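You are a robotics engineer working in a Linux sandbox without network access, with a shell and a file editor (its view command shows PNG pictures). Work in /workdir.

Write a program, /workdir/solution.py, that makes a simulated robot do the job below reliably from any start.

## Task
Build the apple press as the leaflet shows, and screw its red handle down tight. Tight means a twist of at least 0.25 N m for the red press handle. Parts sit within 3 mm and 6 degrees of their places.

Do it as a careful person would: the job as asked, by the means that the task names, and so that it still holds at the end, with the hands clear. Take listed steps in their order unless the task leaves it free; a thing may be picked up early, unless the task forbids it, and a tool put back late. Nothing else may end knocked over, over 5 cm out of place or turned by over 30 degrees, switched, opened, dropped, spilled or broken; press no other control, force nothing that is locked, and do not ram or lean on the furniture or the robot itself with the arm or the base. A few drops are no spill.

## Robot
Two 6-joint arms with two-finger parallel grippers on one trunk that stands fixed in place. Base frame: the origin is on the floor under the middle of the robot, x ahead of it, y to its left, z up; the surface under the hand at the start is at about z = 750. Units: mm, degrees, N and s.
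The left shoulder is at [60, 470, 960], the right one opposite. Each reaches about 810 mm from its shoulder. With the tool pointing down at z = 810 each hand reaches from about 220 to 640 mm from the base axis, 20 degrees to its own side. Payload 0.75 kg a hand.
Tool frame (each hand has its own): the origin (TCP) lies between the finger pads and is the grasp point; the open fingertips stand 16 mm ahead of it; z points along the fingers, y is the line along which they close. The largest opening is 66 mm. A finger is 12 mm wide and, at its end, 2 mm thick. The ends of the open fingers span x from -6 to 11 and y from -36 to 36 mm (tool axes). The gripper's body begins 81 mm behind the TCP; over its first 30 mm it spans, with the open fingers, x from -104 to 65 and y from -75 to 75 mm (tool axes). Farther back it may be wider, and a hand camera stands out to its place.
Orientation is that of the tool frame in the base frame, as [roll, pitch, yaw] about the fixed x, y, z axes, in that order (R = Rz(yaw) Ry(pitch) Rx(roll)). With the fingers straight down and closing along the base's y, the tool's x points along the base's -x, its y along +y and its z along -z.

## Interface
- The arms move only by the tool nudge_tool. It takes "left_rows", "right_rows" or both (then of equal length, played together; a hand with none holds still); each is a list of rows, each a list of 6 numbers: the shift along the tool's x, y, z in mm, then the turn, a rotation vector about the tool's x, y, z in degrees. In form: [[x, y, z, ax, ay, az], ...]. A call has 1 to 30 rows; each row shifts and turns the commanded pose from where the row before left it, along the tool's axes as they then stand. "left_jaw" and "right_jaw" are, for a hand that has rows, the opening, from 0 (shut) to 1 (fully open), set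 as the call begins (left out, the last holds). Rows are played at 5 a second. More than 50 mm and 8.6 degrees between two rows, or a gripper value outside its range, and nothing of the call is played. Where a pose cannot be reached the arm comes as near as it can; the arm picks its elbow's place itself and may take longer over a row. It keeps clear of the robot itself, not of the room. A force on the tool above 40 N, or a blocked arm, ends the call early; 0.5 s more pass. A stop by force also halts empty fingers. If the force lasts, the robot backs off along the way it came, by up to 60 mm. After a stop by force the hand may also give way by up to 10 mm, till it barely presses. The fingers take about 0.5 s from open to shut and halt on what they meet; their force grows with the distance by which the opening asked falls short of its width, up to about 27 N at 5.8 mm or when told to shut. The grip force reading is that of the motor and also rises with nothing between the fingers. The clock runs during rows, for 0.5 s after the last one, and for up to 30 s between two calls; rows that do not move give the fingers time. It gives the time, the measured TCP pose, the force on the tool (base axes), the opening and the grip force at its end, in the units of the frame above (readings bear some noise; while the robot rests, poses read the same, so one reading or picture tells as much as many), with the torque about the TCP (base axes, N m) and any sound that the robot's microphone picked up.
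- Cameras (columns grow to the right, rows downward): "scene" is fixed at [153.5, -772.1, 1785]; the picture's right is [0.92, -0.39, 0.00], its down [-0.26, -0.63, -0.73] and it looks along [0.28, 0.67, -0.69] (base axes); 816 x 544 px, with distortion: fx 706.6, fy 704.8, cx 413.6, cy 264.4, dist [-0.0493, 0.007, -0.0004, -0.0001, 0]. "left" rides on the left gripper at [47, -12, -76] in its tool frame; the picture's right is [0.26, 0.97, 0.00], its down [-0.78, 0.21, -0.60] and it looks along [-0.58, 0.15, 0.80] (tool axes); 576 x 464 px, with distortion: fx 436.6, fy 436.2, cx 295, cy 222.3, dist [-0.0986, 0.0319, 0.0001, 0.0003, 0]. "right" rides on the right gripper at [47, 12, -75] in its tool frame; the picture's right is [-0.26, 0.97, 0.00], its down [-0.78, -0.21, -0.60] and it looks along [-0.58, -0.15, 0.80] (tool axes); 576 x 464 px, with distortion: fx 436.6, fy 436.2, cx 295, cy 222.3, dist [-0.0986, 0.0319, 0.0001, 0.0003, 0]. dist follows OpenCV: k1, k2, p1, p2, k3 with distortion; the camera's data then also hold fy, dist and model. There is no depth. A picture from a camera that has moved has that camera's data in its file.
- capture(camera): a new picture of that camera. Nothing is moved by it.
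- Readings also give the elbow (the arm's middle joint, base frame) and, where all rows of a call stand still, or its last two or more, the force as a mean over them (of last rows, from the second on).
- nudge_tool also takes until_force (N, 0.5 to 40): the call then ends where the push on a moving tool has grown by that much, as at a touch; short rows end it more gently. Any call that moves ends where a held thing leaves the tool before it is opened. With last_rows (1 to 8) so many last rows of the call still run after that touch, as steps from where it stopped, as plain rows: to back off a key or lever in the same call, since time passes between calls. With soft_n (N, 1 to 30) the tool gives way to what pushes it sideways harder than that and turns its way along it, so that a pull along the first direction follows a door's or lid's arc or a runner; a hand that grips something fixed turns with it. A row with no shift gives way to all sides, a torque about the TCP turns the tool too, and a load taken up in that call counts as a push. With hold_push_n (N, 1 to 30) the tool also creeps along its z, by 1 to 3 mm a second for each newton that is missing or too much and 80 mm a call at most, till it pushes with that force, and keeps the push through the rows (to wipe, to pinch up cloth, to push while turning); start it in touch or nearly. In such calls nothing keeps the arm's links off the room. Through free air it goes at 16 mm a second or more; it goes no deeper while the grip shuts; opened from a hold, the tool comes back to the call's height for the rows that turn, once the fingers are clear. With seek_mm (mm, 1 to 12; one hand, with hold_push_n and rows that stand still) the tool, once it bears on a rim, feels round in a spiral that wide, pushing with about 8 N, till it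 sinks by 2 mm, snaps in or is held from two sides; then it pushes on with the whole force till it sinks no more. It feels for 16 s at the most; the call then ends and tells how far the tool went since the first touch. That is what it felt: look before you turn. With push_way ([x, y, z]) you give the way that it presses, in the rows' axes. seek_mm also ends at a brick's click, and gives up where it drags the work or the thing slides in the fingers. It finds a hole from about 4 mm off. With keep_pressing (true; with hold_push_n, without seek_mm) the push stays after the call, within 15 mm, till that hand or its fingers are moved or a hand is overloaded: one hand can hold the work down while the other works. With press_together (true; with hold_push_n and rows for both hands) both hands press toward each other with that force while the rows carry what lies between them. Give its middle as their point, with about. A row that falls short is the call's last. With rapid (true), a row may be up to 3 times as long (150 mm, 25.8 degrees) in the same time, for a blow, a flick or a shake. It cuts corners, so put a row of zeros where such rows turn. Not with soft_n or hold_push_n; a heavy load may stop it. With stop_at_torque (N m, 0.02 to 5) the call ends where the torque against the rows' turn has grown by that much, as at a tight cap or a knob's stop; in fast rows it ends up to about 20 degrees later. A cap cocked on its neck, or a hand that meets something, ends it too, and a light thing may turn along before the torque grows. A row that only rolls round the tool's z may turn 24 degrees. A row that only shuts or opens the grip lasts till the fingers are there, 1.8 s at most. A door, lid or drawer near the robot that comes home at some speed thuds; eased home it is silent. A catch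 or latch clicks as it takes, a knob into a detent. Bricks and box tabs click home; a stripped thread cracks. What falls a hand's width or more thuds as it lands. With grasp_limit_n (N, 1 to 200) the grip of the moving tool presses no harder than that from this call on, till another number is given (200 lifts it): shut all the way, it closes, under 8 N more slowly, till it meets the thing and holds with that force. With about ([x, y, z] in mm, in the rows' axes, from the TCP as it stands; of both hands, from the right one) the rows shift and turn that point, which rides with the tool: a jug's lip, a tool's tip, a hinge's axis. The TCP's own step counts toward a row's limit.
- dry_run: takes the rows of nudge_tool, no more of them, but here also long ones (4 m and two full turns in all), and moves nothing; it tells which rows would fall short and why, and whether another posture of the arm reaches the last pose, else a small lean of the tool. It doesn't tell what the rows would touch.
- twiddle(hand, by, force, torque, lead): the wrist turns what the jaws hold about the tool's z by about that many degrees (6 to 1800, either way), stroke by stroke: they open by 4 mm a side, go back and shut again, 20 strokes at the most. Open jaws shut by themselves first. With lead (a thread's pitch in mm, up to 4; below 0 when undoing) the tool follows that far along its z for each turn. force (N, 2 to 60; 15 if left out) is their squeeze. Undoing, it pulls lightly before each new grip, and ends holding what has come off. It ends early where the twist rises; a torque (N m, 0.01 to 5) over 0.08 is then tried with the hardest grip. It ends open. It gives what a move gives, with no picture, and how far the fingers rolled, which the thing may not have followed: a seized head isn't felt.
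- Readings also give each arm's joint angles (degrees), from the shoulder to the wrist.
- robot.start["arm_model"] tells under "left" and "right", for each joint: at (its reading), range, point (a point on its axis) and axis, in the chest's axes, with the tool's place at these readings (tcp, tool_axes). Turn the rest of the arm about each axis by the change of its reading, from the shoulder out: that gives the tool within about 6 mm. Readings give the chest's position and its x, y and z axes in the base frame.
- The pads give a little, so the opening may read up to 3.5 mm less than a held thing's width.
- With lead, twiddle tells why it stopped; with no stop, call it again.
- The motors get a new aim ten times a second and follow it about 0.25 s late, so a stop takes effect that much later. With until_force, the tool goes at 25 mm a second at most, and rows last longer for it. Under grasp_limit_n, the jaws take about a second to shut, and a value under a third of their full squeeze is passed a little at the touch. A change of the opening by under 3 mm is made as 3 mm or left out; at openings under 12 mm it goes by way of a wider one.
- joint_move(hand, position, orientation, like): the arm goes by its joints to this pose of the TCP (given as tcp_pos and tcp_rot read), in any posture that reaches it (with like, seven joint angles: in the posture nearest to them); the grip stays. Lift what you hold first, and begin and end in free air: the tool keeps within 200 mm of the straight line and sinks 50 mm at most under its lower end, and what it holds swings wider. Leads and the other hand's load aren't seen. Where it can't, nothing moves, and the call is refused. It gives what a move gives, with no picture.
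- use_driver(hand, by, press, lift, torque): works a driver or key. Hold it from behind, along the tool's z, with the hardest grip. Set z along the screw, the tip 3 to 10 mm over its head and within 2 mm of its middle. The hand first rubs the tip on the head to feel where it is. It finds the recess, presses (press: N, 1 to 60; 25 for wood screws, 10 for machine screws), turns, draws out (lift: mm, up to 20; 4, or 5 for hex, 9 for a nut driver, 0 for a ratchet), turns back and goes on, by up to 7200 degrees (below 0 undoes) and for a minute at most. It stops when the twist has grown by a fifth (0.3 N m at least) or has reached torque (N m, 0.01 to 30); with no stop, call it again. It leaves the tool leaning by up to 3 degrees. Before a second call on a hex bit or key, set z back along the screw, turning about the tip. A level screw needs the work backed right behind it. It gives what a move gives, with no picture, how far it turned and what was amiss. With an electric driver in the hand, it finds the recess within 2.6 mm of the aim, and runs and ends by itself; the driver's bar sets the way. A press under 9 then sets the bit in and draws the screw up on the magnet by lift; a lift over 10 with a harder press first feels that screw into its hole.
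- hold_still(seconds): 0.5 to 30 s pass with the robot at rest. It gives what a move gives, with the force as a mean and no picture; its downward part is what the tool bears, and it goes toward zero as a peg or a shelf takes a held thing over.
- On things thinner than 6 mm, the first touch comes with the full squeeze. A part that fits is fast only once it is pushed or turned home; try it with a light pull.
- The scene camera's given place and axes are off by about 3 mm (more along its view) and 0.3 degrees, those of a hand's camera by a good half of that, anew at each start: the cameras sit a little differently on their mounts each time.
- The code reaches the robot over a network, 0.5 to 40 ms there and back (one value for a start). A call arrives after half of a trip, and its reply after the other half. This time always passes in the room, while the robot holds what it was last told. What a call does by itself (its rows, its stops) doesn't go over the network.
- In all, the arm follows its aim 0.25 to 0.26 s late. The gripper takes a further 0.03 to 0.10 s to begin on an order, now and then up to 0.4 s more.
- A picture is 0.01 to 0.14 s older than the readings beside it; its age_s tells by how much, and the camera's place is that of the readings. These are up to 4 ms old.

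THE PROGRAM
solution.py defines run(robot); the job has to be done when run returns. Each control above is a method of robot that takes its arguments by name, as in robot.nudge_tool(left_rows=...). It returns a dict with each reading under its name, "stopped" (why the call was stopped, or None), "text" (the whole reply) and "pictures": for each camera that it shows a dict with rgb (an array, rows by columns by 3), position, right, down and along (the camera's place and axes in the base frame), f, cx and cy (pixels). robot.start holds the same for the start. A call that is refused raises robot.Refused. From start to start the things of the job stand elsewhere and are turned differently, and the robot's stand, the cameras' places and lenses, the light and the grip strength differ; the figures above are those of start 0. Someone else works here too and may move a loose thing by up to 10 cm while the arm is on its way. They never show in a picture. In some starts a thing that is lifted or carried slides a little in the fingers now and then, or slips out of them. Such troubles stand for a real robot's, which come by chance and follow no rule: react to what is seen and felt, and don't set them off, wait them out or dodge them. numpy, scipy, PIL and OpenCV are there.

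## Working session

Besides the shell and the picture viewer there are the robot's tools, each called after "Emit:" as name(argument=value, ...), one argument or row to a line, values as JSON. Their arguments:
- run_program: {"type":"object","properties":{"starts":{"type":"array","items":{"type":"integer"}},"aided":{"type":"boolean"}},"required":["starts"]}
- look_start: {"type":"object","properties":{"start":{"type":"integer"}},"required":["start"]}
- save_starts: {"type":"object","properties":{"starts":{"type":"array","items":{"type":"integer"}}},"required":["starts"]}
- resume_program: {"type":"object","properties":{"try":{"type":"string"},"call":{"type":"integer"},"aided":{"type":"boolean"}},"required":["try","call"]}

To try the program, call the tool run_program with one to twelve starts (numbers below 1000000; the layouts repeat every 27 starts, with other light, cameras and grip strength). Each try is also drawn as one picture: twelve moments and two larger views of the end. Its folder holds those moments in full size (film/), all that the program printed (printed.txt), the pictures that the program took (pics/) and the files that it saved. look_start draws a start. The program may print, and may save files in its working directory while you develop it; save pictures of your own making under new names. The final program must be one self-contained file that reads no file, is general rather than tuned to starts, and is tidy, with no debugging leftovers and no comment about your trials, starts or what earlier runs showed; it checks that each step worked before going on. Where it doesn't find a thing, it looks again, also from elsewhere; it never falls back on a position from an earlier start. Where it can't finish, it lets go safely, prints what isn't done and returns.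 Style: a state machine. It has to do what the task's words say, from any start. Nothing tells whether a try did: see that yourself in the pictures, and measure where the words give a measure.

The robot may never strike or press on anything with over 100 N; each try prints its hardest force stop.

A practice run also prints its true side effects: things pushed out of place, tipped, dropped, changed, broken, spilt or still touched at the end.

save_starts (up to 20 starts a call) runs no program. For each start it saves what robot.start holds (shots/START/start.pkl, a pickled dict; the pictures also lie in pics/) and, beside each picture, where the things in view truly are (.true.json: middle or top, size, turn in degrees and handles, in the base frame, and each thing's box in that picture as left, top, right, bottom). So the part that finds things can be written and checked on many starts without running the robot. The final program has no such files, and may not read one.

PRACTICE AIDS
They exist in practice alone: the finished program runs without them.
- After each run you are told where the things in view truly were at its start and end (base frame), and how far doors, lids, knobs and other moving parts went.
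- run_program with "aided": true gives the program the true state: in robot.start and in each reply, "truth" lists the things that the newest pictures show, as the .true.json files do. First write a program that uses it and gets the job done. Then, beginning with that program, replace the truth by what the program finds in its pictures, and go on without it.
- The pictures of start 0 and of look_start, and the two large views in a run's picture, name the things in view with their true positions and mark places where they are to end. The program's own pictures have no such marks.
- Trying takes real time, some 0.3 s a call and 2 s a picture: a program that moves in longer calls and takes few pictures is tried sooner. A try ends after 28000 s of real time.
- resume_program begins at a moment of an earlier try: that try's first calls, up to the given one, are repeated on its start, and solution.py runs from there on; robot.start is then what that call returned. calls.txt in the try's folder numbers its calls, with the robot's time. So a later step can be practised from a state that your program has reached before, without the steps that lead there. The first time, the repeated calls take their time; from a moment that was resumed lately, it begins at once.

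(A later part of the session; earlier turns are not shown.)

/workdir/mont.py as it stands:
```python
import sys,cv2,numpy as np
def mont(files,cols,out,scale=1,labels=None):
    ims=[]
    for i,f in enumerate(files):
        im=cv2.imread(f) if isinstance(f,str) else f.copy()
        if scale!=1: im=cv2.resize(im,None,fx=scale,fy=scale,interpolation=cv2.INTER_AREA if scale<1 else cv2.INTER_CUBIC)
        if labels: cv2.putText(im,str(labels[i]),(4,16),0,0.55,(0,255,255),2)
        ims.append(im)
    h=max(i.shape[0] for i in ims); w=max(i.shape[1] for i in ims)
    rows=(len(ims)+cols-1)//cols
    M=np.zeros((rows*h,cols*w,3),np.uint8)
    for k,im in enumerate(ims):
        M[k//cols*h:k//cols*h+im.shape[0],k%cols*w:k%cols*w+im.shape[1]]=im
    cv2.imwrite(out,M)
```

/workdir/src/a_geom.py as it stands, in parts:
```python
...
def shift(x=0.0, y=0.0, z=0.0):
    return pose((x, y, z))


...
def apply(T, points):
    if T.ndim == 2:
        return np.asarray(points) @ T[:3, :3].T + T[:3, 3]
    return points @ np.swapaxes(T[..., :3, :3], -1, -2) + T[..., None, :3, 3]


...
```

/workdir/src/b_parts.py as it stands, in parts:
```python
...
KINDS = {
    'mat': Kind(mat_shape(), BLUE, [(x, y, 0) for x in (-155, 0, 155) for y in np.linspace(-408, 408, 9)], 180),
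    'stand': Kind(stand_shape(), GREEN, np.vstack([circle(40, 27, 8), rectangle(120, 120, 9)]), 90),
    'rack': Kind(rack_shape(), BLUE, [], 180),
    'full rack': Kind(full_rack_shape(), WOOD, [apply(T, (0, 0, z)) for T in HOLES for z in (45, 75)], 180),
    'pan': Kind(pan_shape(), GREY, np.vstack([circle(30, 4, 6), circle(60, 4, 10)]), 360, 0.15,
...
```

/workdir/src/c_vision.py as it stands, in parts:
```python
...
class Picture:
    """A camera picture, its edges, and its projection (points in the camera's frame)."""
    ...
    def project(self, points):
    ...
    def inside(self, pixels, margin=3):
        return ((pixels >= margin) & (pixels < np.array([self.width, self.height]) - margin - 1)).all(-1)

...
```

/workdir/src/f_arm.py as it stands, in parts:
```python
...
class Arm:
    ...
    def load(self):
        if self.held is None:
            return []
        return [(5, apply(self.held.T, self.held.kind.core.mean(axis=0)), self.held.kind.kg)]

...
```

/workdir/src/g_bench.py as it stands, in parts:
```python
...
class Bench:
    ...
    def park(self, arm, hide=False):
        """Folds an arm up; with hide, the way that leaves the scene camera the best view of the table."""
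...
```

Emit:
run_program(
  starts=[0,1,2,3,4,5,6,7,8,9,10,11],
  aided=true,
)

```text
start 0: the program ran to its end; ended at 7 s after 4 calls; force stops 0; side effects: none; picture: runs/008_start0/film.png
truly, at the start (base frame, mm): steel juice pan middle [638.0, 454.0, 772.0], turned 136.0 degrees; black slotted floor middle [373.0, 553.0, 777.0], turned 38.0 degrees; beech stave middle [363.0, 27.0, 807.0], turned 0.0 degrees; beech stave middle [363.0, -18.0, 807.0], turned 0.0 degrees; beech stave middle [363.0, -63.0, 807.0], turned 0.0 degrees; beech stave middle [363.0, -108.0, 807.0], turned 0.0 degrees; beech stave middle [363.0, -153.0, 807.0], turned 0.0 degrees; beech stave middle [363.0, -198.0, 807.0], turned 0.0 degrees; beech stave middle [418.0, 27.0, 807.0], turned 0.0 degrees; beech stave middle [418.0, -18.0, 807.0], turned 0.0 degrees; beech stave middle [418.0, -63.0, 807.0], turned 0.0 degrees; beech stave middle [418.0, -108.0, 807.0], turned 0.0 degrees; beech stave middle [418.0, -153.0, 807.0], turned 0.0 degrees; beech stave middle [418.0, -198.0, 807.0], turned 0.0 degrees; steel hoop middle [572.0, -34.0, 771.0], turned 60.0 degrees; green press piston middle [508.0, -188.0, 803.0], turned -165.0 degrees
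truly, at the end (base frame, mm): steel juice pan middle [638.0, 454.0, 772.0], turned 136.0 degrees; black slotted floor middle [373.0, 553.0, 777.0], turned 38.0 degrees; beech stave middle [363.0, 27.0, 807.0], turned 0.0 degrees; beech stave middle [363.0, -18.0, 807.0], turned 0.0 degrees; beech stave middle [363.0, -63.0, 807.0], turned 0.0 degrees; beech stave middle [363.0, -108.0, 807.0], turned 0.0 degrees; beech stave middle [363.0, -153.0, 807.0], turned 0.0 degrees; beech stave middle [363.0, -198.0, 807.0], turned 0.0 degrees; beech stave middle [418.0, 27.0, 807.0], turned 0.0 degrees; beech stave middle [418.0, -18.0, 807.0], turned 0.0 degrees; beech stave middle [418.0, -63.0, 807.0], turned 0.0 degrees; beech stave middle [418.0, -108.0, 807.0], turned 0.0 degrees; beech stave middle [418.0, -153.0, 807.0], turned 0.0 degrees; beech stave middle [418.0, -198.0, 807.0], turned 0.0 degrees; steel hoop middle [572.0, -34.0, 771.0], turned 60.0 degrees; green press piston middle [508.0, -188.0, 803.0], turned -165.0 degrees
left [-4.000e-01 -7.200e+01  1.599e+02  8.000e-01  4.000e+01 -1.000e-01] [-4.000e-01 -7.200e+01  1.599e+02  8.000e-01  4.000e+01 -1.000e-01]
right [-64.2 -72.3 160.   -1.1  40.    1.1] [-64.2 -72.3 160.   -1.1  39.9   1.1]

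start 1: the program ran to its end; ended at 5 s after 3 calls; force stops 0; side effects: none; picture: runs/008_start1/film.png
truly, at the start (base frame, mm): steel juice pan middle [494.0, 430.0, 772.0], turned -90.0 degrees; black slotted floor middle [460.0, 602.0, 777.0], turned -177.0 degrees; beech stave middle [313.0, 78.0, 807.0], turned 0.0 degrees; beech stave middle [313.0, 33.0, 807.0], turned 0.0 degrees; beech stave middle [313.0, -12.0, 807.0], turned 0.0 degrees; beech stave middle [313.0, -57.0, 807.0], turned 0.0 degrees; beech stave middle [313.0, -102.0, 807.0], turned 0.0 degrees; beech stave middle [313.0, -147.0, 807.0], turned 0.0 degrees; beech stave middle [368.0, 78.0, 807.0], turned 0.0 degrees; beech stave middle [368.0, 33.0, 807.0], turned 0.0 degrees; beech stave middle [368.0, -12.0, 807.0], turned 0.0 degrees; beech stave middle [368.0, -57.0, 807.0], turned 0.0 degrees; beech stave middle [368.0, -102.0, 807.0], turned 0.0 degrees; beech stave middle [368.0, -147.0, 807.0], turned 0.0 degrees; steel hoop middle [509.0, 33.0, 771.0], turned -8.0 degrees; green press piston middle [473.0, -208.0, 800.0], turned 7.0 degrees
truly, at the end (base frame, mm): steel juice pan middle [494.0, 430.0, 772.0], turned -90.0 degrees; black slotted floor middle [460.0, 602.0, 777.0], turned -177.0 degrees; beech stave middle [313.0, 78.0, 807.0], turned 0.0 degrees; beech stave middle [313.0, 33.0, 807.0], turned 0.0 degrees; beech stave middle [313.0, -12.0, 807.0], turned 0.0 degrees; beech stave middle [313.0, -57.0, 807.0], turned 0.0 degrees; beech stave middle [313.0, -102.0, 807.0], turned 0.0 degrees; beech stave middle [313.0, -147.0, 807.0], turned 0.0 degrees; beech stave middle [368.0, 78.0, 807.0], turned 0.0 degrees; beech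 stave middle [368.0, 33.0, 807.0], turned 0.0 degrees; beech stave middle [368.0, -12.0, 807.0], turned 0.0 degrees; beech stave middle [368.0, -57.0, 807.0], turned 0.0 degrees; beech stave middle [368.0, -102.0, 807.0], turned 0.0 degrees; beech stave middle [368.0, -147.0, 807.0], turned 0.0 degrees; steel hoop middle [509.0, 33.0, 771.0], turned -8.0 degrees; green press piston middle [473.0, -208.0, 800.0], turned 7.0 degrees
left [-66.  -72.1 159.9   1.   40.   -1.2] [-66.  -72.1 159.9   1.   39.9  -1.2]
right [ 1.000e-01 -7.220e+01  1.601e+02 -2.000e-01  3.980e+01  2.000e-01] [ 1.000e-01 -7.220e+01  1.601e+02 -2.000e-01  3.970e+01  2.000e-01]

start 2: the program ran to its end; ended at 5 s after 3 calls; force stops 0; side effects: none; picture: runs/008_start2/film.png
truly, at the start (base frame, mm): steel juice pan middle [612.0, 459.0, 772.0], turned -108.0 degrees; black slotted floor middle [386.0, 516.0, 777.0], turned 156.0 degrees; beech stave middle [363.0, 28.0, 807.0], turned 0.0 degrees; beech stave middle [363.0, -17.0, 807.0], turned 0.0 degrees; beech stave middle [363.0, -62.0, 807.0], turned 0.0 degrees; beech stave middle [363.0, -107.0, 807.0], turned 0.0 degrees; beech stave middle [363.0, -152.0, 807.0], turned 0.0 degrees; beech stave middle [363.0, -197.0, 807.0], turned 0.0 degrees; beech stave middle [418.0, 28.0, 807.0], turned 0.0 degrees; beech stave middle [418.0, -17.0, 807.0], turned 0.0 degrees; beech stave middle [418.0, -62.0, 807.0], turned 0.0 degrees; beech stave middle [418.0, -107.0, 807.0], turned 0.0 degrees; beech stave middle [418.0, -152.0, 807.0], turned 0.0 degrees; beech stave middle [418.0, -197.0, 807.0], turned 0.0 degrees; steel hoop middle [510.0, -40.0, 771.0], turned 83.0 degrees; green press piston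 middle [550.0, -190.0, 803.0], turned -153.0 degrees
truly, at the end (base frame, mm): steel juice pan middle [612.0, 459.0, 772.0], turned -108.0 degrees; black slotted floor middle [386.0, 516.0, 777.0], turned 156.0 degrees; beech stave middle [363.0, 28.0, 807.0], turned 0.0 degrees; beech stave middle [363.0, -17.0, 807.0], turned 0.0 degrees; beech stave middle [363.0, -62.0, 807.0], turned 0.0 degrees; beech stave middle [363.0, -107.0, 807.0], turned 0.0 degrees; beech stave middle [363.0, -152.0, 807.0], turned 0.0 degrees; beech stave middle [363.0, -197.0, 807.0], turned 0.0 degrees; beech stave middle [418.0, 28.0, 807.0], turned 0.0 degrees; beech stave middle [418.0, -17.0, 807.0], turned 0.0 degrees; beech stave middle [418.0, -62.0, 807.0], turned 0.0 degrees; beech stave middle [418.0, -107.0, 807.0], turned 0.0 degrees; beech stave middle [418.0, -152.0, 807.0], turned 0.0 degrees; beech stave middle [418.0, -197.0, 807.0], turned 0.0 degrees; steel hoop middle [510.0, -40.0, 771.0], turned 83.0 degrees; green press piston middle [550.0, -190.0, 803.0], turned -153.0 degrees
left [  0.  -72.1 159.9   0.2  39.9   0.2] [  0.  -72.1 159.9   0.2  39.8   0.2]
right [  0.3 -72.5 160.2  -0.3  39.8   0.5] [  0.3 -72.5 160.2  -0.3  39.7   0.5]

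start 3: the program ran to its end; ended at 7 s after 4 calls; force stops 0; side effects: none; picture: runs/008_start3/film.png
truly, at the start (base frame, mm): steel juice pan middle [494.0, 280.0, 772.0], turned -90.0 degrees; black slotted floor middle [419.0, 486.0, 777.0], turned 158.0 degrees; beech stave middle [313.0, -73.0, 807.0], turned 0.0 degrees; beech stave middle [313.0, -118.0, 807.0], turned 0.0 degrees; beech stave middle [313.0, -163.0, 807.0], turned 0.0 degrees; beech stave middle [313.0, -208.0, 807.0], turned 0.0 degrees; beech stave middle [313.0, -253.0, 807.0], turned 0.0 degrees; beech stave middle [313.0, -298.0, 807.0], turned 0.0 degrees; beech stave middle [368.0, -73.0, 807.0], turned 0.0 degrees; beech stave middle [368.0, -118.0, 807.0], turned 0.0 degrees; beech stave middle [368.0, -163.0, 807.0], turned 0.0 degrees; beech stave middle [368.0, -208.0, 807.0], turned 0.0 degrees; beech stave middle [368.0, -253.0, 807.0], turned 0.0 degrees; beech stave middle [368.0, -298.0, 807.0], turned 0.0 degrees; steel hoop middle [518.0, -100.0, 771.0], turned -90.0 degrees; green press piston middle [462.0, -327.0, 803.0], turned 8.0 degrees
truly, at the end (base frame, mm): steel juice pan middle [494.0, 280.0, 772.0], turned -90.0 degrees; black slotted floor middle [419.0, 486.0, 777.0], turned 158.0 degrees; beech stave middle [313.0, -73.0, 807.0], turned 0.0 degrees; beech stave middle [313.0, -118.0, 807.0], turned 0.0 degrees; beech stave middle [313.0, -163.0, 807.0], turned 0.0 degrees; beech stave middle [313.0, -208.0, 807.0], turned 0.0 degrees; beech stave middle [313.0, -253.0, 807.0], turned 0.0 degrees; beech stave middle [313.0, -298.0, 807.0], turned 0.0 degrees; beech stave middle [368.0, -73.0, 807.0], turned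 0.0 degrees; beech stave middle [368.0, -118.0, 807.0], turned 0.0 degrees; beech stave middle [368.0, -163.0, 807.0], turned 0.0 degrees; beech stave middle [368.0, -208.0, 807.0], turned 0.0 degrees; beech stave middle [368.0, -253.0, 807.0], turned 0.0 degrees; beech stave middle [368.0, -298.0, 807.0], turned 0.0 degrees; steel hoop middle [518.0, -100.0, 771.0], turned -90.0 degrees; green press piston middle [462.0, -327.0, 803.0], turned 8.0 degrees
left [  0.  -72.  159.9   0.2  39.9   0.4] [  0.  -72.  159.9   0.2  39.8   0.4]
right [-66.5 -72.5 160.2   1.9  39.9  -2.6] [-66.5 -72.5 160.2   1.9  39.8  -2.6]

start 4: the program ran to its end; ended at 5 s after 3 calls; force stops 0; side effects: none; picture: runs/008_start4/film.png
truly, at the start (base frame, mm): steel juice pan middle [570.0, 438.0, 772.0], turned -16.0 degrees; black slotted floor middle [408.0, 658.0, 776.0], turned -158.0 degrees; beech stave middle [363.0, 77.0, 807.0], turned 0.0 degrees; beech stave middle [363.0, 32.0, 807.0], turned 0.0 degrees; beech stave middle [363.0, -13.0, 807.0], turned 0.0 degrees; beech stave middle [363.0, -58.0, 807.0], turned 0.0 degrees; beech stave middle [363.0, -103.0, 807.0], turned 0.0 degrees; beech stave middle [363.0, -148.0, 807.0], turned 0.0 degrees; beech stave middle [418.0, 77.0, 807.0], turned 0.0 degrees; beech stave middle [418.0, 32.0, 807.0], turned 0.0 degrees; beech stave middle [418.0, -13.0, 807.0], turned 0.0 degrees; beech stave middle [418.0, -58.0, 807.0], turned 0.0 degrees; beech stave middle [418.0, -103.0, 807.0], turned 0.0 degrees; beech stave middle [418.0, -148.0, 807.0], turned 0.0 degrees; steel hoop middle [542.0, -10.0, 771.0], turned -54.0 degrees; green press piston middle [513.0, -182.0, 803.0], turned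 -159.0 degrees
truly, at the end (base frame, mm): steel juice pan middle [570.0, 438.0, 772.0], turned -16.0 degrees; black slotted floor middle [408.0, 658.0, 776.0], turned -158.0 degrees; beech stave middle [363.0, 77.0, 807.0], turned 0.0 degrees; beech stave middle [363.0, 32.0, 807.0], turned 0.0 degrees; beech stave middle [363.0, -13.0, 807.0], turned 0.0 degrees; beech stave middle [363.0, -58.0, 807.0], turned 0.0 degrees; beech stave middle [363.0, -103.0, 807.0], turned 0.0 degrees; beech stave middle [363.0, -148.0, 807.0], turned 0.0 degrees; beech stave middle [418.0, 77.0, 807.0], turned 0.0 degrees; beech stave middle [418.0, 32.0, 807.0], turned 0.0 degrees; beech stave middle [418.0, -13.0, 807.0], turned 0.0 degrees; beech stave middle [418.0, -58.0, 807.0], turned 0.0 degrees; beech stave middle [418.0, -103.0, 807.0], turned 0.0 degrees; beech stave middle [418.0, -148.0, 807.0], turned 0.0 degrees; steel hoop middle [542.0, -10.0, 771.0], turned -54.0 degrees; green press piston middle [513.0, -182.0, 803.0], turned -159.0 degrees
left [-65.5 -72.1 160.    0.3  40.1  -0.5] [-65.5 -72.1 160.    0.3  40.   -0.5]
right [ -0.4 -72.5 160.2   0.4  39.7  -1. ] [ -0.4 -72.5 160.2   0.4  39.6  -1. ]

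start 5: the program ran to its end; ended at 5 s after 3 calls; force stops 0; side effects: none; picture: runs/008_start5/film.png
truly, at the start (base frame, mm): steel juice pan middle [610.0, 395.0, 772.0], turned 13.0 degrees; black slotted floor middle [392.0, 437.0, 777.0], turned 28.0 degrees; beech stave middle [363.0, 28.0, 807.0], turned 0.0 degrees; beech stave middle [363.0, -17.0, 807.0], turned 0.0 degrees; beech stave middle [363.0, -62.0, 807.0], turned 0.0 degrees; beech stave middle [363.0, -107.0, 807.0], turned 0.0 degrees; beech stave middle [363.0, -152.0, 807.0], turned 0.0 degrees; beech stave middle [363.0, -197.0, 807.0], turned 0.0 degrees; beech stave middle [418.0, 28.0, 807.0], turned 0.0 degrees; beech stave middle [418.0, -17.0, 807.0], turned 0.0 degrees; beech stave middle [418.0, -62.0, 807.0], turned 0.0 degrees; beech stave middle [418.0, -107.0, 807.0], turned 0.0 degrees; beech stave middle [418.0, -152.0, 807.0], turned 0.0 degrees; beech stave middle [418.0, -197.0, 807.0], turned 0.0 degrees; steel hoop middle [568.0, 0.0, 771.0], turned -90.0 degrees; green press piston middle [613.0, -158.0, 803.0], turned 77.0 degrees
truly, at the end (base frame, mm): steel juice pan middle [610.0, 395.0, 772.0], turned 13.0 degrees; black slotted floor middle [392.0, 437.0, 777.0], turned 28.0 degrees; beech stave middle [363.0, 28.0, 807.0], turned 0.0 degrees; beech stave middle [363.0, -17.0, 807.0], turned 0.0 degrees; beech stave middle [363.0, -62.0, 807.0], turned 0.0 degrees; beech stave middle [363.0, -107.0, 807.0], turned 0.0 degrees; beech stave middle [363.0, -152.0, 807.0], turned 0.0 degrees; beech stave middle [363.0, -197.0, 807.0], turned 0.0 degrees; beech stave middle [418.0, 28.0, 807.0], turned 0.0 degrees; beech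 stave middle [418.0, -17.0, 807.0], turned 0.0 degrees; beech stave middle [418.0, -62.0, 807.0], turned 0.0 degrees; beech stave middle [418.0, -107.0, 807.0], turned 0.0 degrees; beech stave middle [418.0, -152.0, 807.0], turned 0.0 degrees; beech stave middle [418.0, -197.0, 807.0], turned 0.0 degrees; steel hoop middle [568.0, 0.0, 771.0], turned -90.0 degrees; green press piston middle [613.0, -158.0, 803.0], turned 77.0 degrees
left [-65.3 -72.4 160.    0.2  39.9  -0.2] [-65.3 -72.4 160.    0.2  39.8  -0.2]
right [ -0.2 -72.3 160.    0.6  39.9  -0.7] [ -0.2 -72.3 160.    0.6  39.8  -0.7]

start 6: the program ran to its end; ended at 5 s after 3 calls; force stops 0; side effects: none; picture: runs/008_start6/film.png
truly, at the start (base frame, mm): steel juice pan middle [544.0, 380.0, 772.0], turned -90.0 degrees; black slotted floor middle [410.0, 578.0, 777.0], turned -38.0 degrees; beech stave middle [363.0, 28.0, 807.0], turned 0.0 degrees; beech stave middle [363.0, -17.0, 807.0], turned 0.0 degrees; beech stave middle [363.0, -62.0, 807.0], turned 0.0 degrees; beech stave middle [363.0, -107.0, 807.0], turned 0.0 degrees; beech stave middle [363.0, -152.0, 807.0], turned 0.0 degrees; beech stave middle [363.0, -197.0, 807.0], turned 0.0 degrees; beech stave middle [418.0, 28.0, 807.0], turned 0.0 degrees; beech stave middle [418.0, -17.0, 807.0], turned 0.0 degrees; beech stave middle [418.0, -62.0, 807.0], turned 0.0 degrees; beech stave middle [418.0, -107.0, 807.0], turned 0.0 degrees; beech stave middle [418.0, -152.0, 807.0], turned 0.0 degrees; beech stave middle [418.0, -197.0, 807.0], turned 0.0 degrees; steel hoop middle [568.0, 0.0, 771.0], turned -90.0 degrees; green press piston middle [513.0, -153.0, 803.0], turned 81.0 degrees
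truly, at the end (base frame, mm): steel juice pan middle [544.0, 380.0, 772.0], turned -90.0 degrees; black slotted floor middle [410.0, 578.0, 777.0], turned -38.0 degrees; beech stave middle [363.0, 28.0, 807.0], turned 0.0 degrees; beech stave middle [363.0, -17.0, 807.0], turned 0.0 degrees; beech stave middle [363.0, -62.0, 807.0], turned 0.0 degrees; beech stave middle [363.0, -107.0, 807.0], turned 0.0 degrees; beech stave middle [363.0, -152.0, 807.0], turned 0.0 degrees; beech stave middle [363.0, -197.0, 807.0], turned 0.0 degrees; beech stave middle [418.0, 28.0, 807.0], turned 0.0 degrees; beech stave middle [418.0, -17.0, 807.0], turned 0.0 degrees; beech stave middle [418.0, -62.0, 807.0], turned 0.0 degrees; beech stave middle [418.0, -107.0, 807.0], turned 0.0 degrees; beech stave middle [418.0, -152.0, 807.0], turned 0.0 degrees; beech stave middle [418.0, -197.0, 807.0], turned 0.0 degrees; steel hoop middle [568.0, 0.0, 771.0], turned -90.0 degrees; green press piston middle [513.0, -153.0, 803.0], turned 81.0 degrees
left [ -2.1 -72.4 160.1   3.2  39.9  -3.3] [ -2.1 -72.4 160.1   3.2  39.8  -3.3]
right [  0.5 -72.5 160.1  -1.3  39.9   1.1] [  0.5 -72.5 160.1  -1.3  39.8   1.1]

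start 7: the program ran to its end; ended at 6 s after 3 calls; force stops 0; side effects: none; picture: runs/008_start7/film.png
truly, at the start (base frame, mm): steel juice pan middle [594.0, 430.0, 772.0], turned -90.0 degrees; black slotted floor middle [517.0, 644.0, 777.0], turned -48.0 degrees; beech stave middle [413.0, 77.0, 807.0], turned 0.0 degrees; beech stave middle [413.0, 32.0, 807.0], turned 0.0 degrees; beech stave middle [413.0, -13.0, 807.0], turned 0.0 degrees; beech stave middle [413.0, -58.0, 807.0], turned 0.0 degrees; beech stave middle [413.0, -103.0, 807.0], turned 0.0 degrees; beech stave middle [413.0, -148.0, 807.0], turned 0.0 degrees; beech stave middle [468.0, 77.0, 807.0], turned 0.0 degrees; beech stave middle [468.0, 32.0, 807.0], turned 0.0 degrees; beech stave middle [468.0, -13.0, 807.0], turned 0.0 degrees; beech stave middle [468.0, -58.0, 807.0], turned 0.0 degrees; beech stave middle [468.0, -103.0, 807.0], turned 0.0 degrees; beech stave middle [468.0, -148.0, 807.0], turned 0.0 degrees; steel hoop middle [618.0, 50.0, 771.0], turned -90.0 degrees; green press piston middle [546.0, -125.0, 803.0], turned 88.0 degrees
truly, at the end (base frame, mm): steel juice pan middle [594.0, 430.0, 772.0], turned -90.0 degrees; black slotted floor middle [517.0, 644.0, 777.0], turned -48.0 degrees; beech stave middle [413.0, 77.0, 807.0], turned 0.0 degrees; beech stave middle [413.0, 32.0, 807.0], turned 0.0 degrees; beech stave middle [413.0, -13.0, 807.0], turned 0.0 degrees; beech stave middle [413.0, -58.0, 807.0], turned 0.0 degrees; beech stave middle [413.0, -103.0, 807.0], turned 0.0 degrees; beech stave middle [413.0, -148.0, 807.0], turned 0.0 degrees; beech stave middle [468.0, 77.0, 807.0], turned 0.0 degrees; beech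 stave middle [468.0, 32.0, 807.0], turned 0.0 degrees; beech stave middle [468.0, -13.0, 807.0], turned 0.0 degrees; beech stave middle [468.0, -58.0, 807.0], turned 0.0 degrees; beech stave middle [468.0, -103.0, 807.0], turned 0.0 degrees; beech stave middle [468.0, -148.0, 807.0], turned 0.0 degrees; steel hoop middle [618.0, 50.0, 771.0], turned -90.0 degrees; green press piston middle [546.0, -125.0, 803.0], turned 88.0 degrees
left [-2.000e-01 -7.250e+01  1.601e+02 -1.000e-01  3.990e+01 -2.000e-01] [-2.000e-01 -7.250e+01  1.601e+02 -1.000e-01  3.980e+01 -2.000e-01]
right [ -0.2 -72.1 160.   -0.   39.8  -0.7] [ -0.2 -72.1 160.   -0.   39.7  -0.7]

start 8: the program ran to its end; ended at 5 s after 3 calls; force stops 0; side effects: none; picture: runs/008_start8/film.png
truly, at the start (base frame, mm): steel juice pan middle [601.0, 418.0, 772.0], turned -158.0 degrees; black slotted floor middle [378.0, 489.0, 777.0], turned 160.0 degrees; beech stave middle [363.0, 28.0, 807.0], turned 0.0 degrees; beech stave middle [363.0, -17.0, 807.0], turned 0.0 degrees; beech stave middle [363.0, -62.0, 807.0], turned 0.0 degrees; beech stave middle [363.0, -107.0, 807.0], turned 0.0 degrees; beech stave middle [363.0, -152.0, 807.0], turned 0.0 degrees; beech stave middle [363.0, -197.0, 807.0], turned 0.0 degrees; beech stave middle [418.0, 28.0, 807.0], turned 0.0 degrees; beech stave middle [418.0, -17.0, 807.0], turned 0.0 degrees; beech stave middle [418.0, -62.0, 807.0], turned 0.0 degrees; beech stave middle [418.0, -107.0, 807.0], turned 0.0 degrees; beech stave middle [418.0, -152.0, 807.0], turned 0.0 degrees; beech stave middle [418.0, -197.0, 807.0], turned 0.0 degrees; steel hoop middle [568.0, 0.0, 771.0], turned -90.0 degrees; green press piston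 middle [560.0, -263.0, 799.0], turned 180.0 degrees
truly, at the end (base frame, mm): steel juice pan middle [601.0, 418.0, 772.0], turned -158.0 degrees; black slotted floor middle [378.0, 489.0, 777.0], turned 160.0 degrees; beech stave middle [363.0, 28.0, 807.0], turned 0.0 degrees; beech stave middle [363.0, -17.0, 807.0], turned 0.0 degrees; beech stave middle [363.0, -62.0, 807.0], turned 0.0 degrees; beech stave middle [363.0, -107.0, 807.0], turned 0.0 degrees; beech stave middle [363.0, -152.0, 807.0], turned 0.0 degrees; beech stave middle [363.0, -197.0, 807.0], turned 0.0 degrees; beech stave middle [418.0, 28.0, 807.0], turned 0.0 degrees; beech stave middle [418.0, -17.0, 807.0], turned 0.0 degrees; beech stave middle [418.0, -62.0, 807.0], turned 0.0 degrees; beech stave middle [418.0, -107.0, 807.0], turned 0.0 degrees; beech stave middle [418.0, -152.0, 807.0], turned 0.0 degrees; beech stave middle [418.0, -197.0, 807.0], turned 0.0 degrees; steel hoop middle [568.0, 0.0, 771.0], turned -90.0 degrees; green press piston middle [560.0, -263.0, 799.0], turned 180.0 degrees
left [ -1.2 -72.3 160.2   1.8  39.7  -2.1] [ -1.2 -72.3 160.2   1.8  39.6  -2.1]
right [ -1.1 -72.2 160.    1.6  39.8  -1.9] [ -1.1 -72.2 160.    1.6  39.7  -1.9]

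start 9: the program ran to its end; ended at 7 s after 4 calls; force stops 0; side effects: none; picture: runs/008_start9/film.png
truly, at the start (base frame, mm): steel juice pan middle [643.0, 398.0, 772.0], turned 105.0 degrees; black slotted floor middle [352.0, 544.0, 777.0], turned 98.0 degrees; beech stave middle [363.0, 28.0, 807.0], turned 0.0 degrees; beech stave middle [363.0, -17.0, 807.0], turned 0.0 degrees; beech stave middle [363.0, -62.0, 807.0], turned 0.0 degrees; beech stave middle [363.0, -107.0, 807.0], turned 0.0 degrees; beech stave middle [363.0, -152.0, 807.0], turned 0.0 degrees; beech stave middle [363.0, -197.0, 807.0], turned 0.0 degrees; beech stave middle [418.0, 28.0, 807.0], turned 0.0 degrees; beech stave middle [418.0, -17.0, 807.0], turned 0.0 degrees; beech stave middle [418.0, -62.0, 807.0], turned 0.0 degrees; beech stave middle [418.0, -107.0, 807.0], turned 0.0 degrees; beech stave middle [418.0, -152.0, 807.0], turned 0.0 degrees; beech stave middle [418.0, -197.0, 807.0], turned 0.0 degrees; steel hoop middle [568.0, 0.0, 771.0], turned -90.0 degrees; green press piston middle [504.0, -136.0, 803.0], turned -58.0 degrees
truly, at the end (base frame, mm): steel juice pan middle [643.0, 398.0, 772.0], turned 105.0 degrees; black slotted floor middle [352.0, 544.0, 777.0], turned 98.0 degrees; beech stave middle [363.0, 28.0, 807.0], turned 0.0 degrees; beech stave middle [363.0, -17.0, 807.0], turned 0.0 degrees; beech stave middle [363.0, -62.0, 807.0], turned 0.0 degrees; beech stave middle [363.0, -107.0, 807.0], turned 0.0 degrees; beech stave middle [363.0, -152.0, 807.0], turned 0.0 degrees; beech stave middle [363.0, -197.0, 807.0], turned 0.0 degrees; beech stave middle [418.0, 28.0, 807.0], turned 0.0 degrees;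 beech stave middle [418.0, -17.0, 807.0], turned 0.0 degrees; beech stave middle [418.0, -62.0, 807.0], turned 0.0 degrees; beech stave middle [418.0, -107.0, 807.0], turned 0.0 degrees; beech stave middle [418.0, -152.0, 807.0], turned 0.0 degrees; beech stave middle [418.0, -197.0, 807.0], turned 0.0 degrees; steel hoop middle [568.0, 0.0, 771.0], turned -90.0 degrees; green press piston middle [504.0, -136.0, 803.0], turned -58.0 degrees
left [ 6.46e+01 -7.22e+01  1.60e+02  5.00e-01  4.00e+01 -1.00e-01] [ 6.46e+01 -7.22e+01  1.60e+02  5.00e-01  3.99e+01 -1.00e-01]
right [-66.  -72.1 160.1   1.6  39.6  -2.5] [-66.  -72.1 160.1   1.6  39.5  -2.5]

start 10: the program ran to its end; ended at 5 s after 3 calls; force stops 0; side effects: none; picture: runs/008_start10/film.png
truly, at the start (base frame, mm): steel juice pan middle [625.0, 400.0, 772.0], turned 70.0 degrees; black slotted floor middle [394.0, 570.0, 777.0], turned -15.0 degrees; beech stave middle [363.0, 27.0, 807.0], turned 0.0 degrees; beech stave middle [363.0, -18.0, 807.0], turned 0.0 degrees; beech stave middle [363.0, -63.0, 807.0], turned 0.0 degrees; beech stave middle [363.0, -108.0, 807.0], turned 0.0 degrees; beech stave middle [363.0, -153.0, 807.0], turned 0.0 degrees; beech stave middle [363.0, -198.0, 807.0], turned 0.0 degrees; beech stave middle [418.0, 27.0, 807.0], turned 0.0 degrees; beech stave middle [418.0, -18.0, 807.0], turned 0.0 degrees; beech stave middle [418.0, -63.0, 807.0], turned 0.0 degrees; beech stave middle [418.0, -108.0, 807.0], turned 0.0 degrees; beech stave middle [418.0, -153.0, 807.0], turned 0.0 degrees; beech stave middle [418.0, -198.0, 807.0], turned 0.0 degrees; steel hoop middle [554.0, -31.0, 771.0], turned -54.0 degrees; green press piston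 middle [605.0, -202.0, 803.0], turned -117.0 degrees
truly, at the end (base frame, mm): steel juice pan middle [625.0, 400.0, 772.0], turned 70.0 degrees; black slotted floor middle [394.0, 570.0, 777.0], turned -15.0 degrees; beech stave middle [363.0, 27.0, 807.0], turned 0.0 degrees; beech stave middle [363.0, -18.0, 807.0], turned 0.0 degrees; beech stave middle [363.0, -63.0, 807.0], turned 0.0 degrees; beech stave middle [363.0, -108.0, 807.0], turned 0.0 degrees; beech stave middle [363.0, -153.0, 807.0], turned 0.0 degrees; beech stave middle [363.0, -198.0, 807.0], turned 0.0 degrees; beech stave middle [418.0, 27.0, 807.0], turned 0.0 degrees; beech stave middle [418.0, -18.0, 807.0], turned 0.0 degrees; beech stave middle [418.0, -63.0, 807.0], turned 0.0 degrees; beech stave middle [418.0, -108.0, 807.0], turned 0.0 degrees; beech stave middle [418.0, -153.0, 807.0], turned 0.0 degrees; beech stave middle [418.0, -198.0, 807.0], turned 0.0 degrees; steel hoop middle [554.0, -31.0, 771.0], turned -54.0 degrees; green press piston middle [605.0, -202.0, 803.0], turned -117.0 degrees
left [-65.4 -72.4 160.1  -0.   39.7   0.3] [-65.4 -72.4 160.1  -0.   39.6   0.3]
right [ -2.1 -72.2 160.    3.   39.9  -3.8] [ -2.1 -72.2 160.    3.   39.8  -3.8]

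start 11: the program ran to its end; ended at 7 s after 4 calls; force stops 0; side effects: none; picture: runs/008_start11/film.png
truly, at the start (base frame, mm): steel juice pan middle [617.0, 315.0, 772.0], turned -166.0 degrees; black slotted floor middle [371.0, 439.0, 777.0], turned -7.0 degrees; beech stave middle [363.0, -73.0, 807.0], turned 0.0 degrees; beech stave middle [363.0, -118.0, 807.0], turned 0.0 degrees; beech stave middle [363.0, -163.0, 807.0], turned 0.0 degrees; beech stave middle [363.0, -208.0, 807.0], turned 0.0 degrees; beech stave middle [363.0, -253.0, 807.0], turned 0.0 degrees; beech stave middle [363.0, -298.0, 807.0], turned 0.0 degrees; beech stave middle [418.0, -73.0, 807.0], turned 0.0 degrees; beech stave middle [418.0, -118.0, 807.0], turned 0.0 degrees; beech stave middle [418.0, -163.0, 807.0], turned 0.0 degrees; beech stave middle [418.0, -208.0, 807.0], turned 0.0 degrees; beech stave middle [418.0, -253.0, 807.0], turned 0.0 degrees; beech stave middle [418.0, -298.0, 807.0], turned 0.0 degrees; steel hoop middle [519.0, -96.0, 771.0], turned -161.0 degrees; green press piston middle [531.0, -313.0, 803.0], turned -31.0 degrees
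truly, at the end (base frame, mm): steel juice pan middle [617.0, 315.0, 772.0], turned -166.0 degrees; black slotted floor middle [371.0, 439.0, 777.0], turned -7.0 degrees; beech stave middle [363.0, -73.0, 807.0], turned 0.0 degrees; beech stave middle [363.0, -118.0, 807.0], turned 0.0 degrees; beech stave middle [363.0, -163.0, 807.0], turned 0.0 degrees; beech stave middle [363.0, -208.0, 807.0], turned 0.0 degrees; beech stave middle [363.0, -253.0, 807.0], turned 0.0 degrees; beech stave middle [363.0, -298.0, 807.0], turned 0.0 degrees; beech stave middle [418.0, -73.0, 807.0], turned 0.0 degrees; beech stave middle [418.0, -118.0, 807.0], turned 0.0 degrees; beech stave middle [418.0, -163.0, 807.0], turned 0.0 degrees; beech stave middle [418.0, -208.0, 807.0], turned 0.0 degrees; beech stave middle [418.0, -253.0, 807.0], turned 0.0 degrees; beech stave middle [418.0, -298.0, 807.0], turned 0.0 degrees; steel hoop middle [519.0, -96.0, 771.0], turned -161.0 degrees; green press piston middle [531.0, -313.0, 803.0], turned -31.0 degrees
left [ -0.6 -72.4 160.1   0.9  39.9  -0.8] [ -0.6 -72.4 160.1   0.9  39.8  -0.8]
right [-64.  -72.4 160.1  -1.4  39.8   1.4] [-64.  -72.4 160.1  -1.4  39.7   1.4]
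```

```bash
cd /workdir && python3 -c "
from mont import mont
import glob
f=[sorted(glob.glob(f'runs/008_start{i}/pics/*_scene.png'))[-1] for i in range(12)]
mont(f,3,'v/a.png',0.8,list(range(12)))
"; cat v/plan1.txt v/plan2.txt | grep '!!' | cut -c1-330
```

```text
3 [483.  80.] pa52:5.7 fl46:6.1 ste32:4.5 !!stave st32:4.5 st32:4.5 st22:5.9 st42:4.0 R>st0:4.5 st12:7.0 R>st0:4.5 st12:6.9 st52:2.6 R>st0:4.4 st12:6.9 R>st0:4.4 st12:6.9 R>st0:3.8 st12:6.3 R>ho0:-0.3 ho22:2.2 R>pi0:4.2 pi22:6.7 wa12:4.0 ha12:7.4 54
6 [533. 181.] pa52:5.3 fl46:6.0 ste32:4.6 st42:3.8 st32:4.4 st12:6.8 st12:6.8 st22:5.3 st32:4.8 st42:3.5 st42:3.4 R>st0:5.8 st0:8.2 R>st0:5.3 st0:7.9 R>st22:4.4 st0:6.9 !!hoop R>pi32:4.5 pi12:7.5 wa0:4.1 ha12:7.3 39
7 [583. 230.] pa52:5.2 fl46:5.7 ste32:4.6 st52:0.9 st42:3.7 st22:5.7 st22:5.9 st12:6.9 st12:7.0 st42:3.7 st42:3.7 R>st12:4.7 st0:7.9 R>st22:4.8 st0:8.3 R>st22:4.3 st0:6.8 !!hoop R>pi42:3.8 pi32:6.4 wa12:3.9 ha12:7.4 30
9 [533. 181.] L>pa0:2.9 pa52:5.3 fl46:5.9 ste32:4.6 st42:3.7 st32:4.4 st12:6.8 st12:6.9 st22:5.3 st32:4.7 st42:3.6 st42:3.2 R>st0:5.7 st0:8.2 R>st0:5.4 st0:7.7 R>st0:4.4 st0:6.8 !!hoop pi52:3.0 wa0:4.1 ha12:7.4 40
11 [533.  80.] pa42:4.9 fl46:5.8 ste32:3.0 !!stave st52:2.7 st42:3.9 st42:3.2 st42:3.1 R>st0:3.5 st22:5.9 R>st0:3.5 st22:5.9 R>st0:3.4 st22:5.9 R>st0:3.3 st22:5.9 R>st0:3.3 st22:5.7 R>st0:1.8 st22:4.3 !!hoop R>pi0:3.8 pi32:6.3 wa22:3.5 ha22:6.9 37
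15 [583. 131.] L>pa12:3.0 pa52:5.5 fl46:6.1 ste52:0.3 !!stave !!stave st42:3.9 st32:4.5 st42:4.0 st42:3.2 R>st0:3.3 st22:5.9 R>st0:3.4 st22:5.8 R>st0:3.2 st22:5.7 R>st0:3.3 st22:5.8 !!stave !!hoop R>pi22:3.7 pi32:6.1 wa22:3.5 ha22:6.9 41
16 [533.  80.] pa52:5.4 fl46:6.0 ste32:3.0 !!stave st52:2.7 st42:3.9 st42:3.2 st42:3.1 R>st0:3.5 st22:5.9 R>st0:3.5 st22:5.9 R>st0:3.4 st22:5.9 R>st0:3.3 st22:5.9 R>st0:3.3 st22:5.7 R>st0:1.8 st22:4.3 !!hoop R>pi0:3.8 pi32:6.3 wa22:3.5 ha22:7.0 38
17 [533.  80.] L>pa0:2.4 pa42:5.0 fl46:6.0 ste32:2.9 !!stave st52:2.6 st42:3.9 st42:3.1 st42:3.1 R>st0:3.5 st22:6.0 R>st0:3.5 st22:5.9 R>st0:3.4 st22:5.9 R>st0:3.3 st22:5.9 R>st0:3.3 st22:5.8 R>st0:1.8 st22:4.2 !!hoop R>pi0:3.9 pi32:6.3 wa22:3.5 ha22:4.7 41
20 [533. 130.] pa52:5.6 fl46:6.0 ste32:4.6 !!stave st42:3.8 st22:4.8 st22:5.9 st32:4.7 R>st0:4.5 st12:7.0 st42:3.4 st42:3.0 R>st0:4.9 st0:7.4 R>st0:4.5 st0:7.1 R>st0:3.8 st12:6.3 R>ho22:0.2 ho22:3.0 R>pi12:4.2 pi22:6.7 wa12:3.9 ha12:7.3 32
21 [583. 131.] !!pan fl46:5.9 ste52:0.4 !!stave !!stave st42:3.9 st32:4.5 st42:3.9 st42:3.3 R>st0:3.4 st22:5.9 R>st0:3.3 st22:5.8 R>st0:3.3 st22:5.8 R>st0:3.3 st22:5.8 !!stave !!hoop R>pi22:3.7 pi32:6.3 wa22:3.5 ha22:6.4 34
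22 [533.  80.] pa42:5.0 fl46:5.9 ste32:3.0 !!stave st52:2.7 st42:3.9 st42:3.2 st42:3.1 R>st0:3.5 st22:5.9 R>st0:3.5 st22:5.9 R>st0:3.4 st22:5.9 R>st0:3.3 st22:5.9 R>st0:3.3 st22:5.7 R>st0:1.8 st22:4.3 !!hoop R>pi0:3.8 pi32:6.4 wa22:3.4 ha22:5.9 39
```

View /workdir/v/a.png

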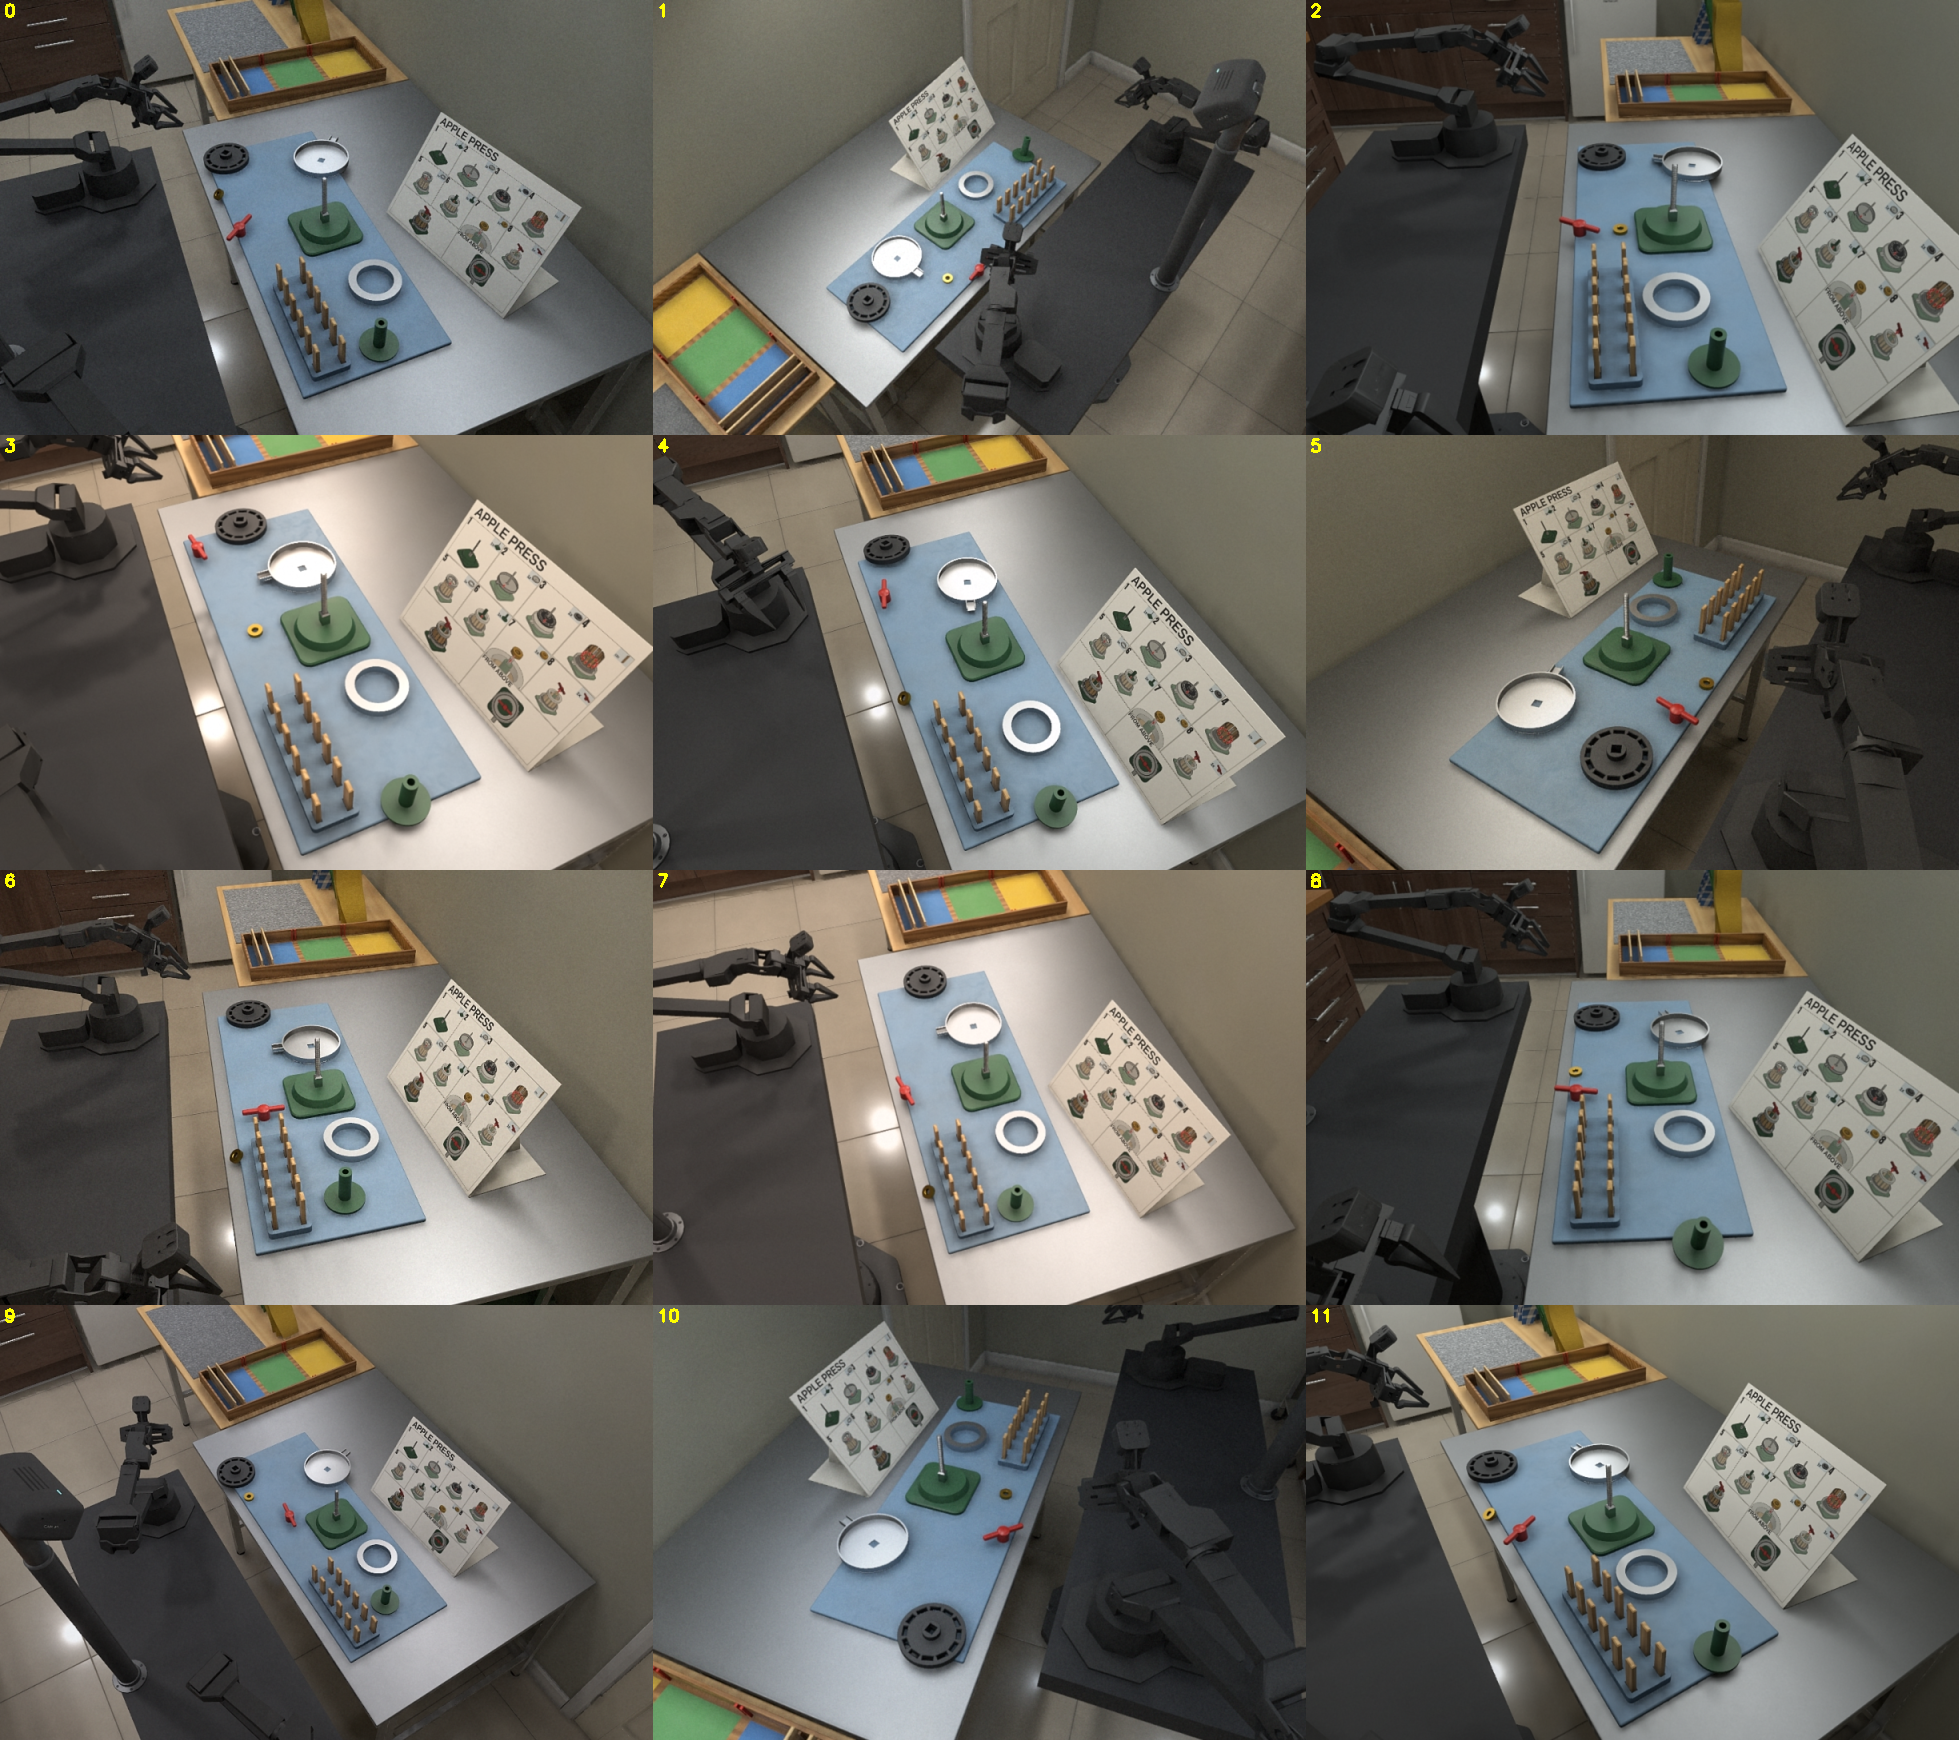

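```bash
cd /workdir && cat > t17.py <<'E'
from devv import *
for i in range(12):
    d=pickle.load(open(f'runs/008_start{i}/park.pkl','rb')); pic=Picture(d['pic']); tr=d['truth']; tr=tr['things'] if isinstance(tr,dict) else tr
    if isinstance(tr,dict) or i==0: print(type(d['truth']), [t['name'] for t in tr if 'stave' not in t['name']])
    L=np.log(pic.smooth+8); ab=np.stack([L[...,0]-L[...,1],L[...,1]-L[...,2]],-1); br=pic.smooth.sum(2)
    cast=np.median(ab[br>np.percentile(br,85)],0)
    st=np.array([t['centre'] for t in tr if t['name']=='beech stave']); x,y=st[:,0].min()+170,st[:,1].max()+153
    def col(P):
        px=pic.project(apply(inv(pic.told),np.array(P,float))).round().astype(int); px=px[pic.inside(px)]
        return np.median(ab[px[:,1],px[:,0]],0)-cast
    out=f'{i} cast {cast} mat {col(apply(shift(x-48,y-5,762),KINDS["mat"].core))} stand {col(apply(shift(x,y,762),KINDS["stand"].core))}'
    for t in tr:
        for n in ('floor','hoop','piston','pan'):
            if n in t['name']: out+=f' {n} {col(apply(shift(*t["centre"][:2],762),KINDS[n].core))}'
    print(out)
E
python3 t17.py
```

```text
<class 'list'> ['steel juice pan', 'black slotted floor', 'steel hoop', 'green press piston']
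0 cast [-0.03 -0.03] mat [-0.16 -0.12] stand [-0.25  0.19] pan [-0.   -0.01] floor [-0.   -0.02] hoop [-0.  0.] piston [-0.23  0.17]
1 cast [-0.01  0.  ] mat [-0.14 -0.11] stand [-0.18  0.14] pan [ 0.01 -0.  ] floor [-0. -0.] hoop [-0.06 -0.06] piston [-0.42  0.27]
2 cast [-0.02  0.04] mat [-0.18 -0.17] stand [-0.25  0.15] pan [-0.01 -0.04] floor [-0.02 -0.04] hoop [-0.02 -0.04] piston [-0.29  0.15]
3 cast [0.06 0.06] mat [-0.14 -0.12] stand [-0.21  0.19] pan [-0.06 -0.06] floor [0.02 0.01] hoop [-0.02 -0.01] piston [-0.2   0.17]
4 cast [0.01 0.03] mat [-0.16 -0.13] stand [-0.26  0.2 ] pan [-0.01 -0.03] floor [-0.   -0.01] hoop [-0.02 -0.03] piston [-0.21  0.15]
5 cast [0.02 0.06] mat [-0.16 -0.11] stand [-0.31  0.27] pan [0.01 0.  ] floor [0.01 0.01] hoop [0.02 0.03] piston [-0.44  0.33]
6 cast [0.02 0.02] mat [-0.15 -0.11] stand [-0.26  0.21] pan [0. 0.] floor [ 0.01 -0.  ] hoop [-0.01 -0.01] piston [-0.29  0.2 ]
7 cast [0.05 0.04] mat [-0.14 -0.11] stand [-0.24  0.2 ] pan [-0.02 -0.02] floor [0. 0.] hoop [-0.03 -0.02] piston [-0.2   0.17]
8 cast [-0.02  0.01] mat [-0.16 -0.12] stand [-0.28  0.21] pan [-0.  0.] floor [-0.01 -0.01] hoop [-0. -0.] piston [-0.18  0.15]
9 cast [ 0.   -0.02] mat [-0.15 -0.11] stand [-0.31  0.23] pan [-0. -0.] floor [-0.   -0.01] hoop [-0.02 -0.01] piston [-0.19  0.15]
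10 cast [-0.04 -0.04] mat [-0.17 -0.13] stand [-0.39  0.29] pan [-0.   -0.01] floor [ 0. -0.] hoop [-0.02 -0.02] piston [-0.48  0.3 ]
11 cast [-0.02  0.  ] mat [-0.15 -0.11] stand [-0.25  0.19] pan [-0.   -0.01] floor [-0.   -0.01] hoop [-0.02 -0.01] piston [-0.23  0.16]
```

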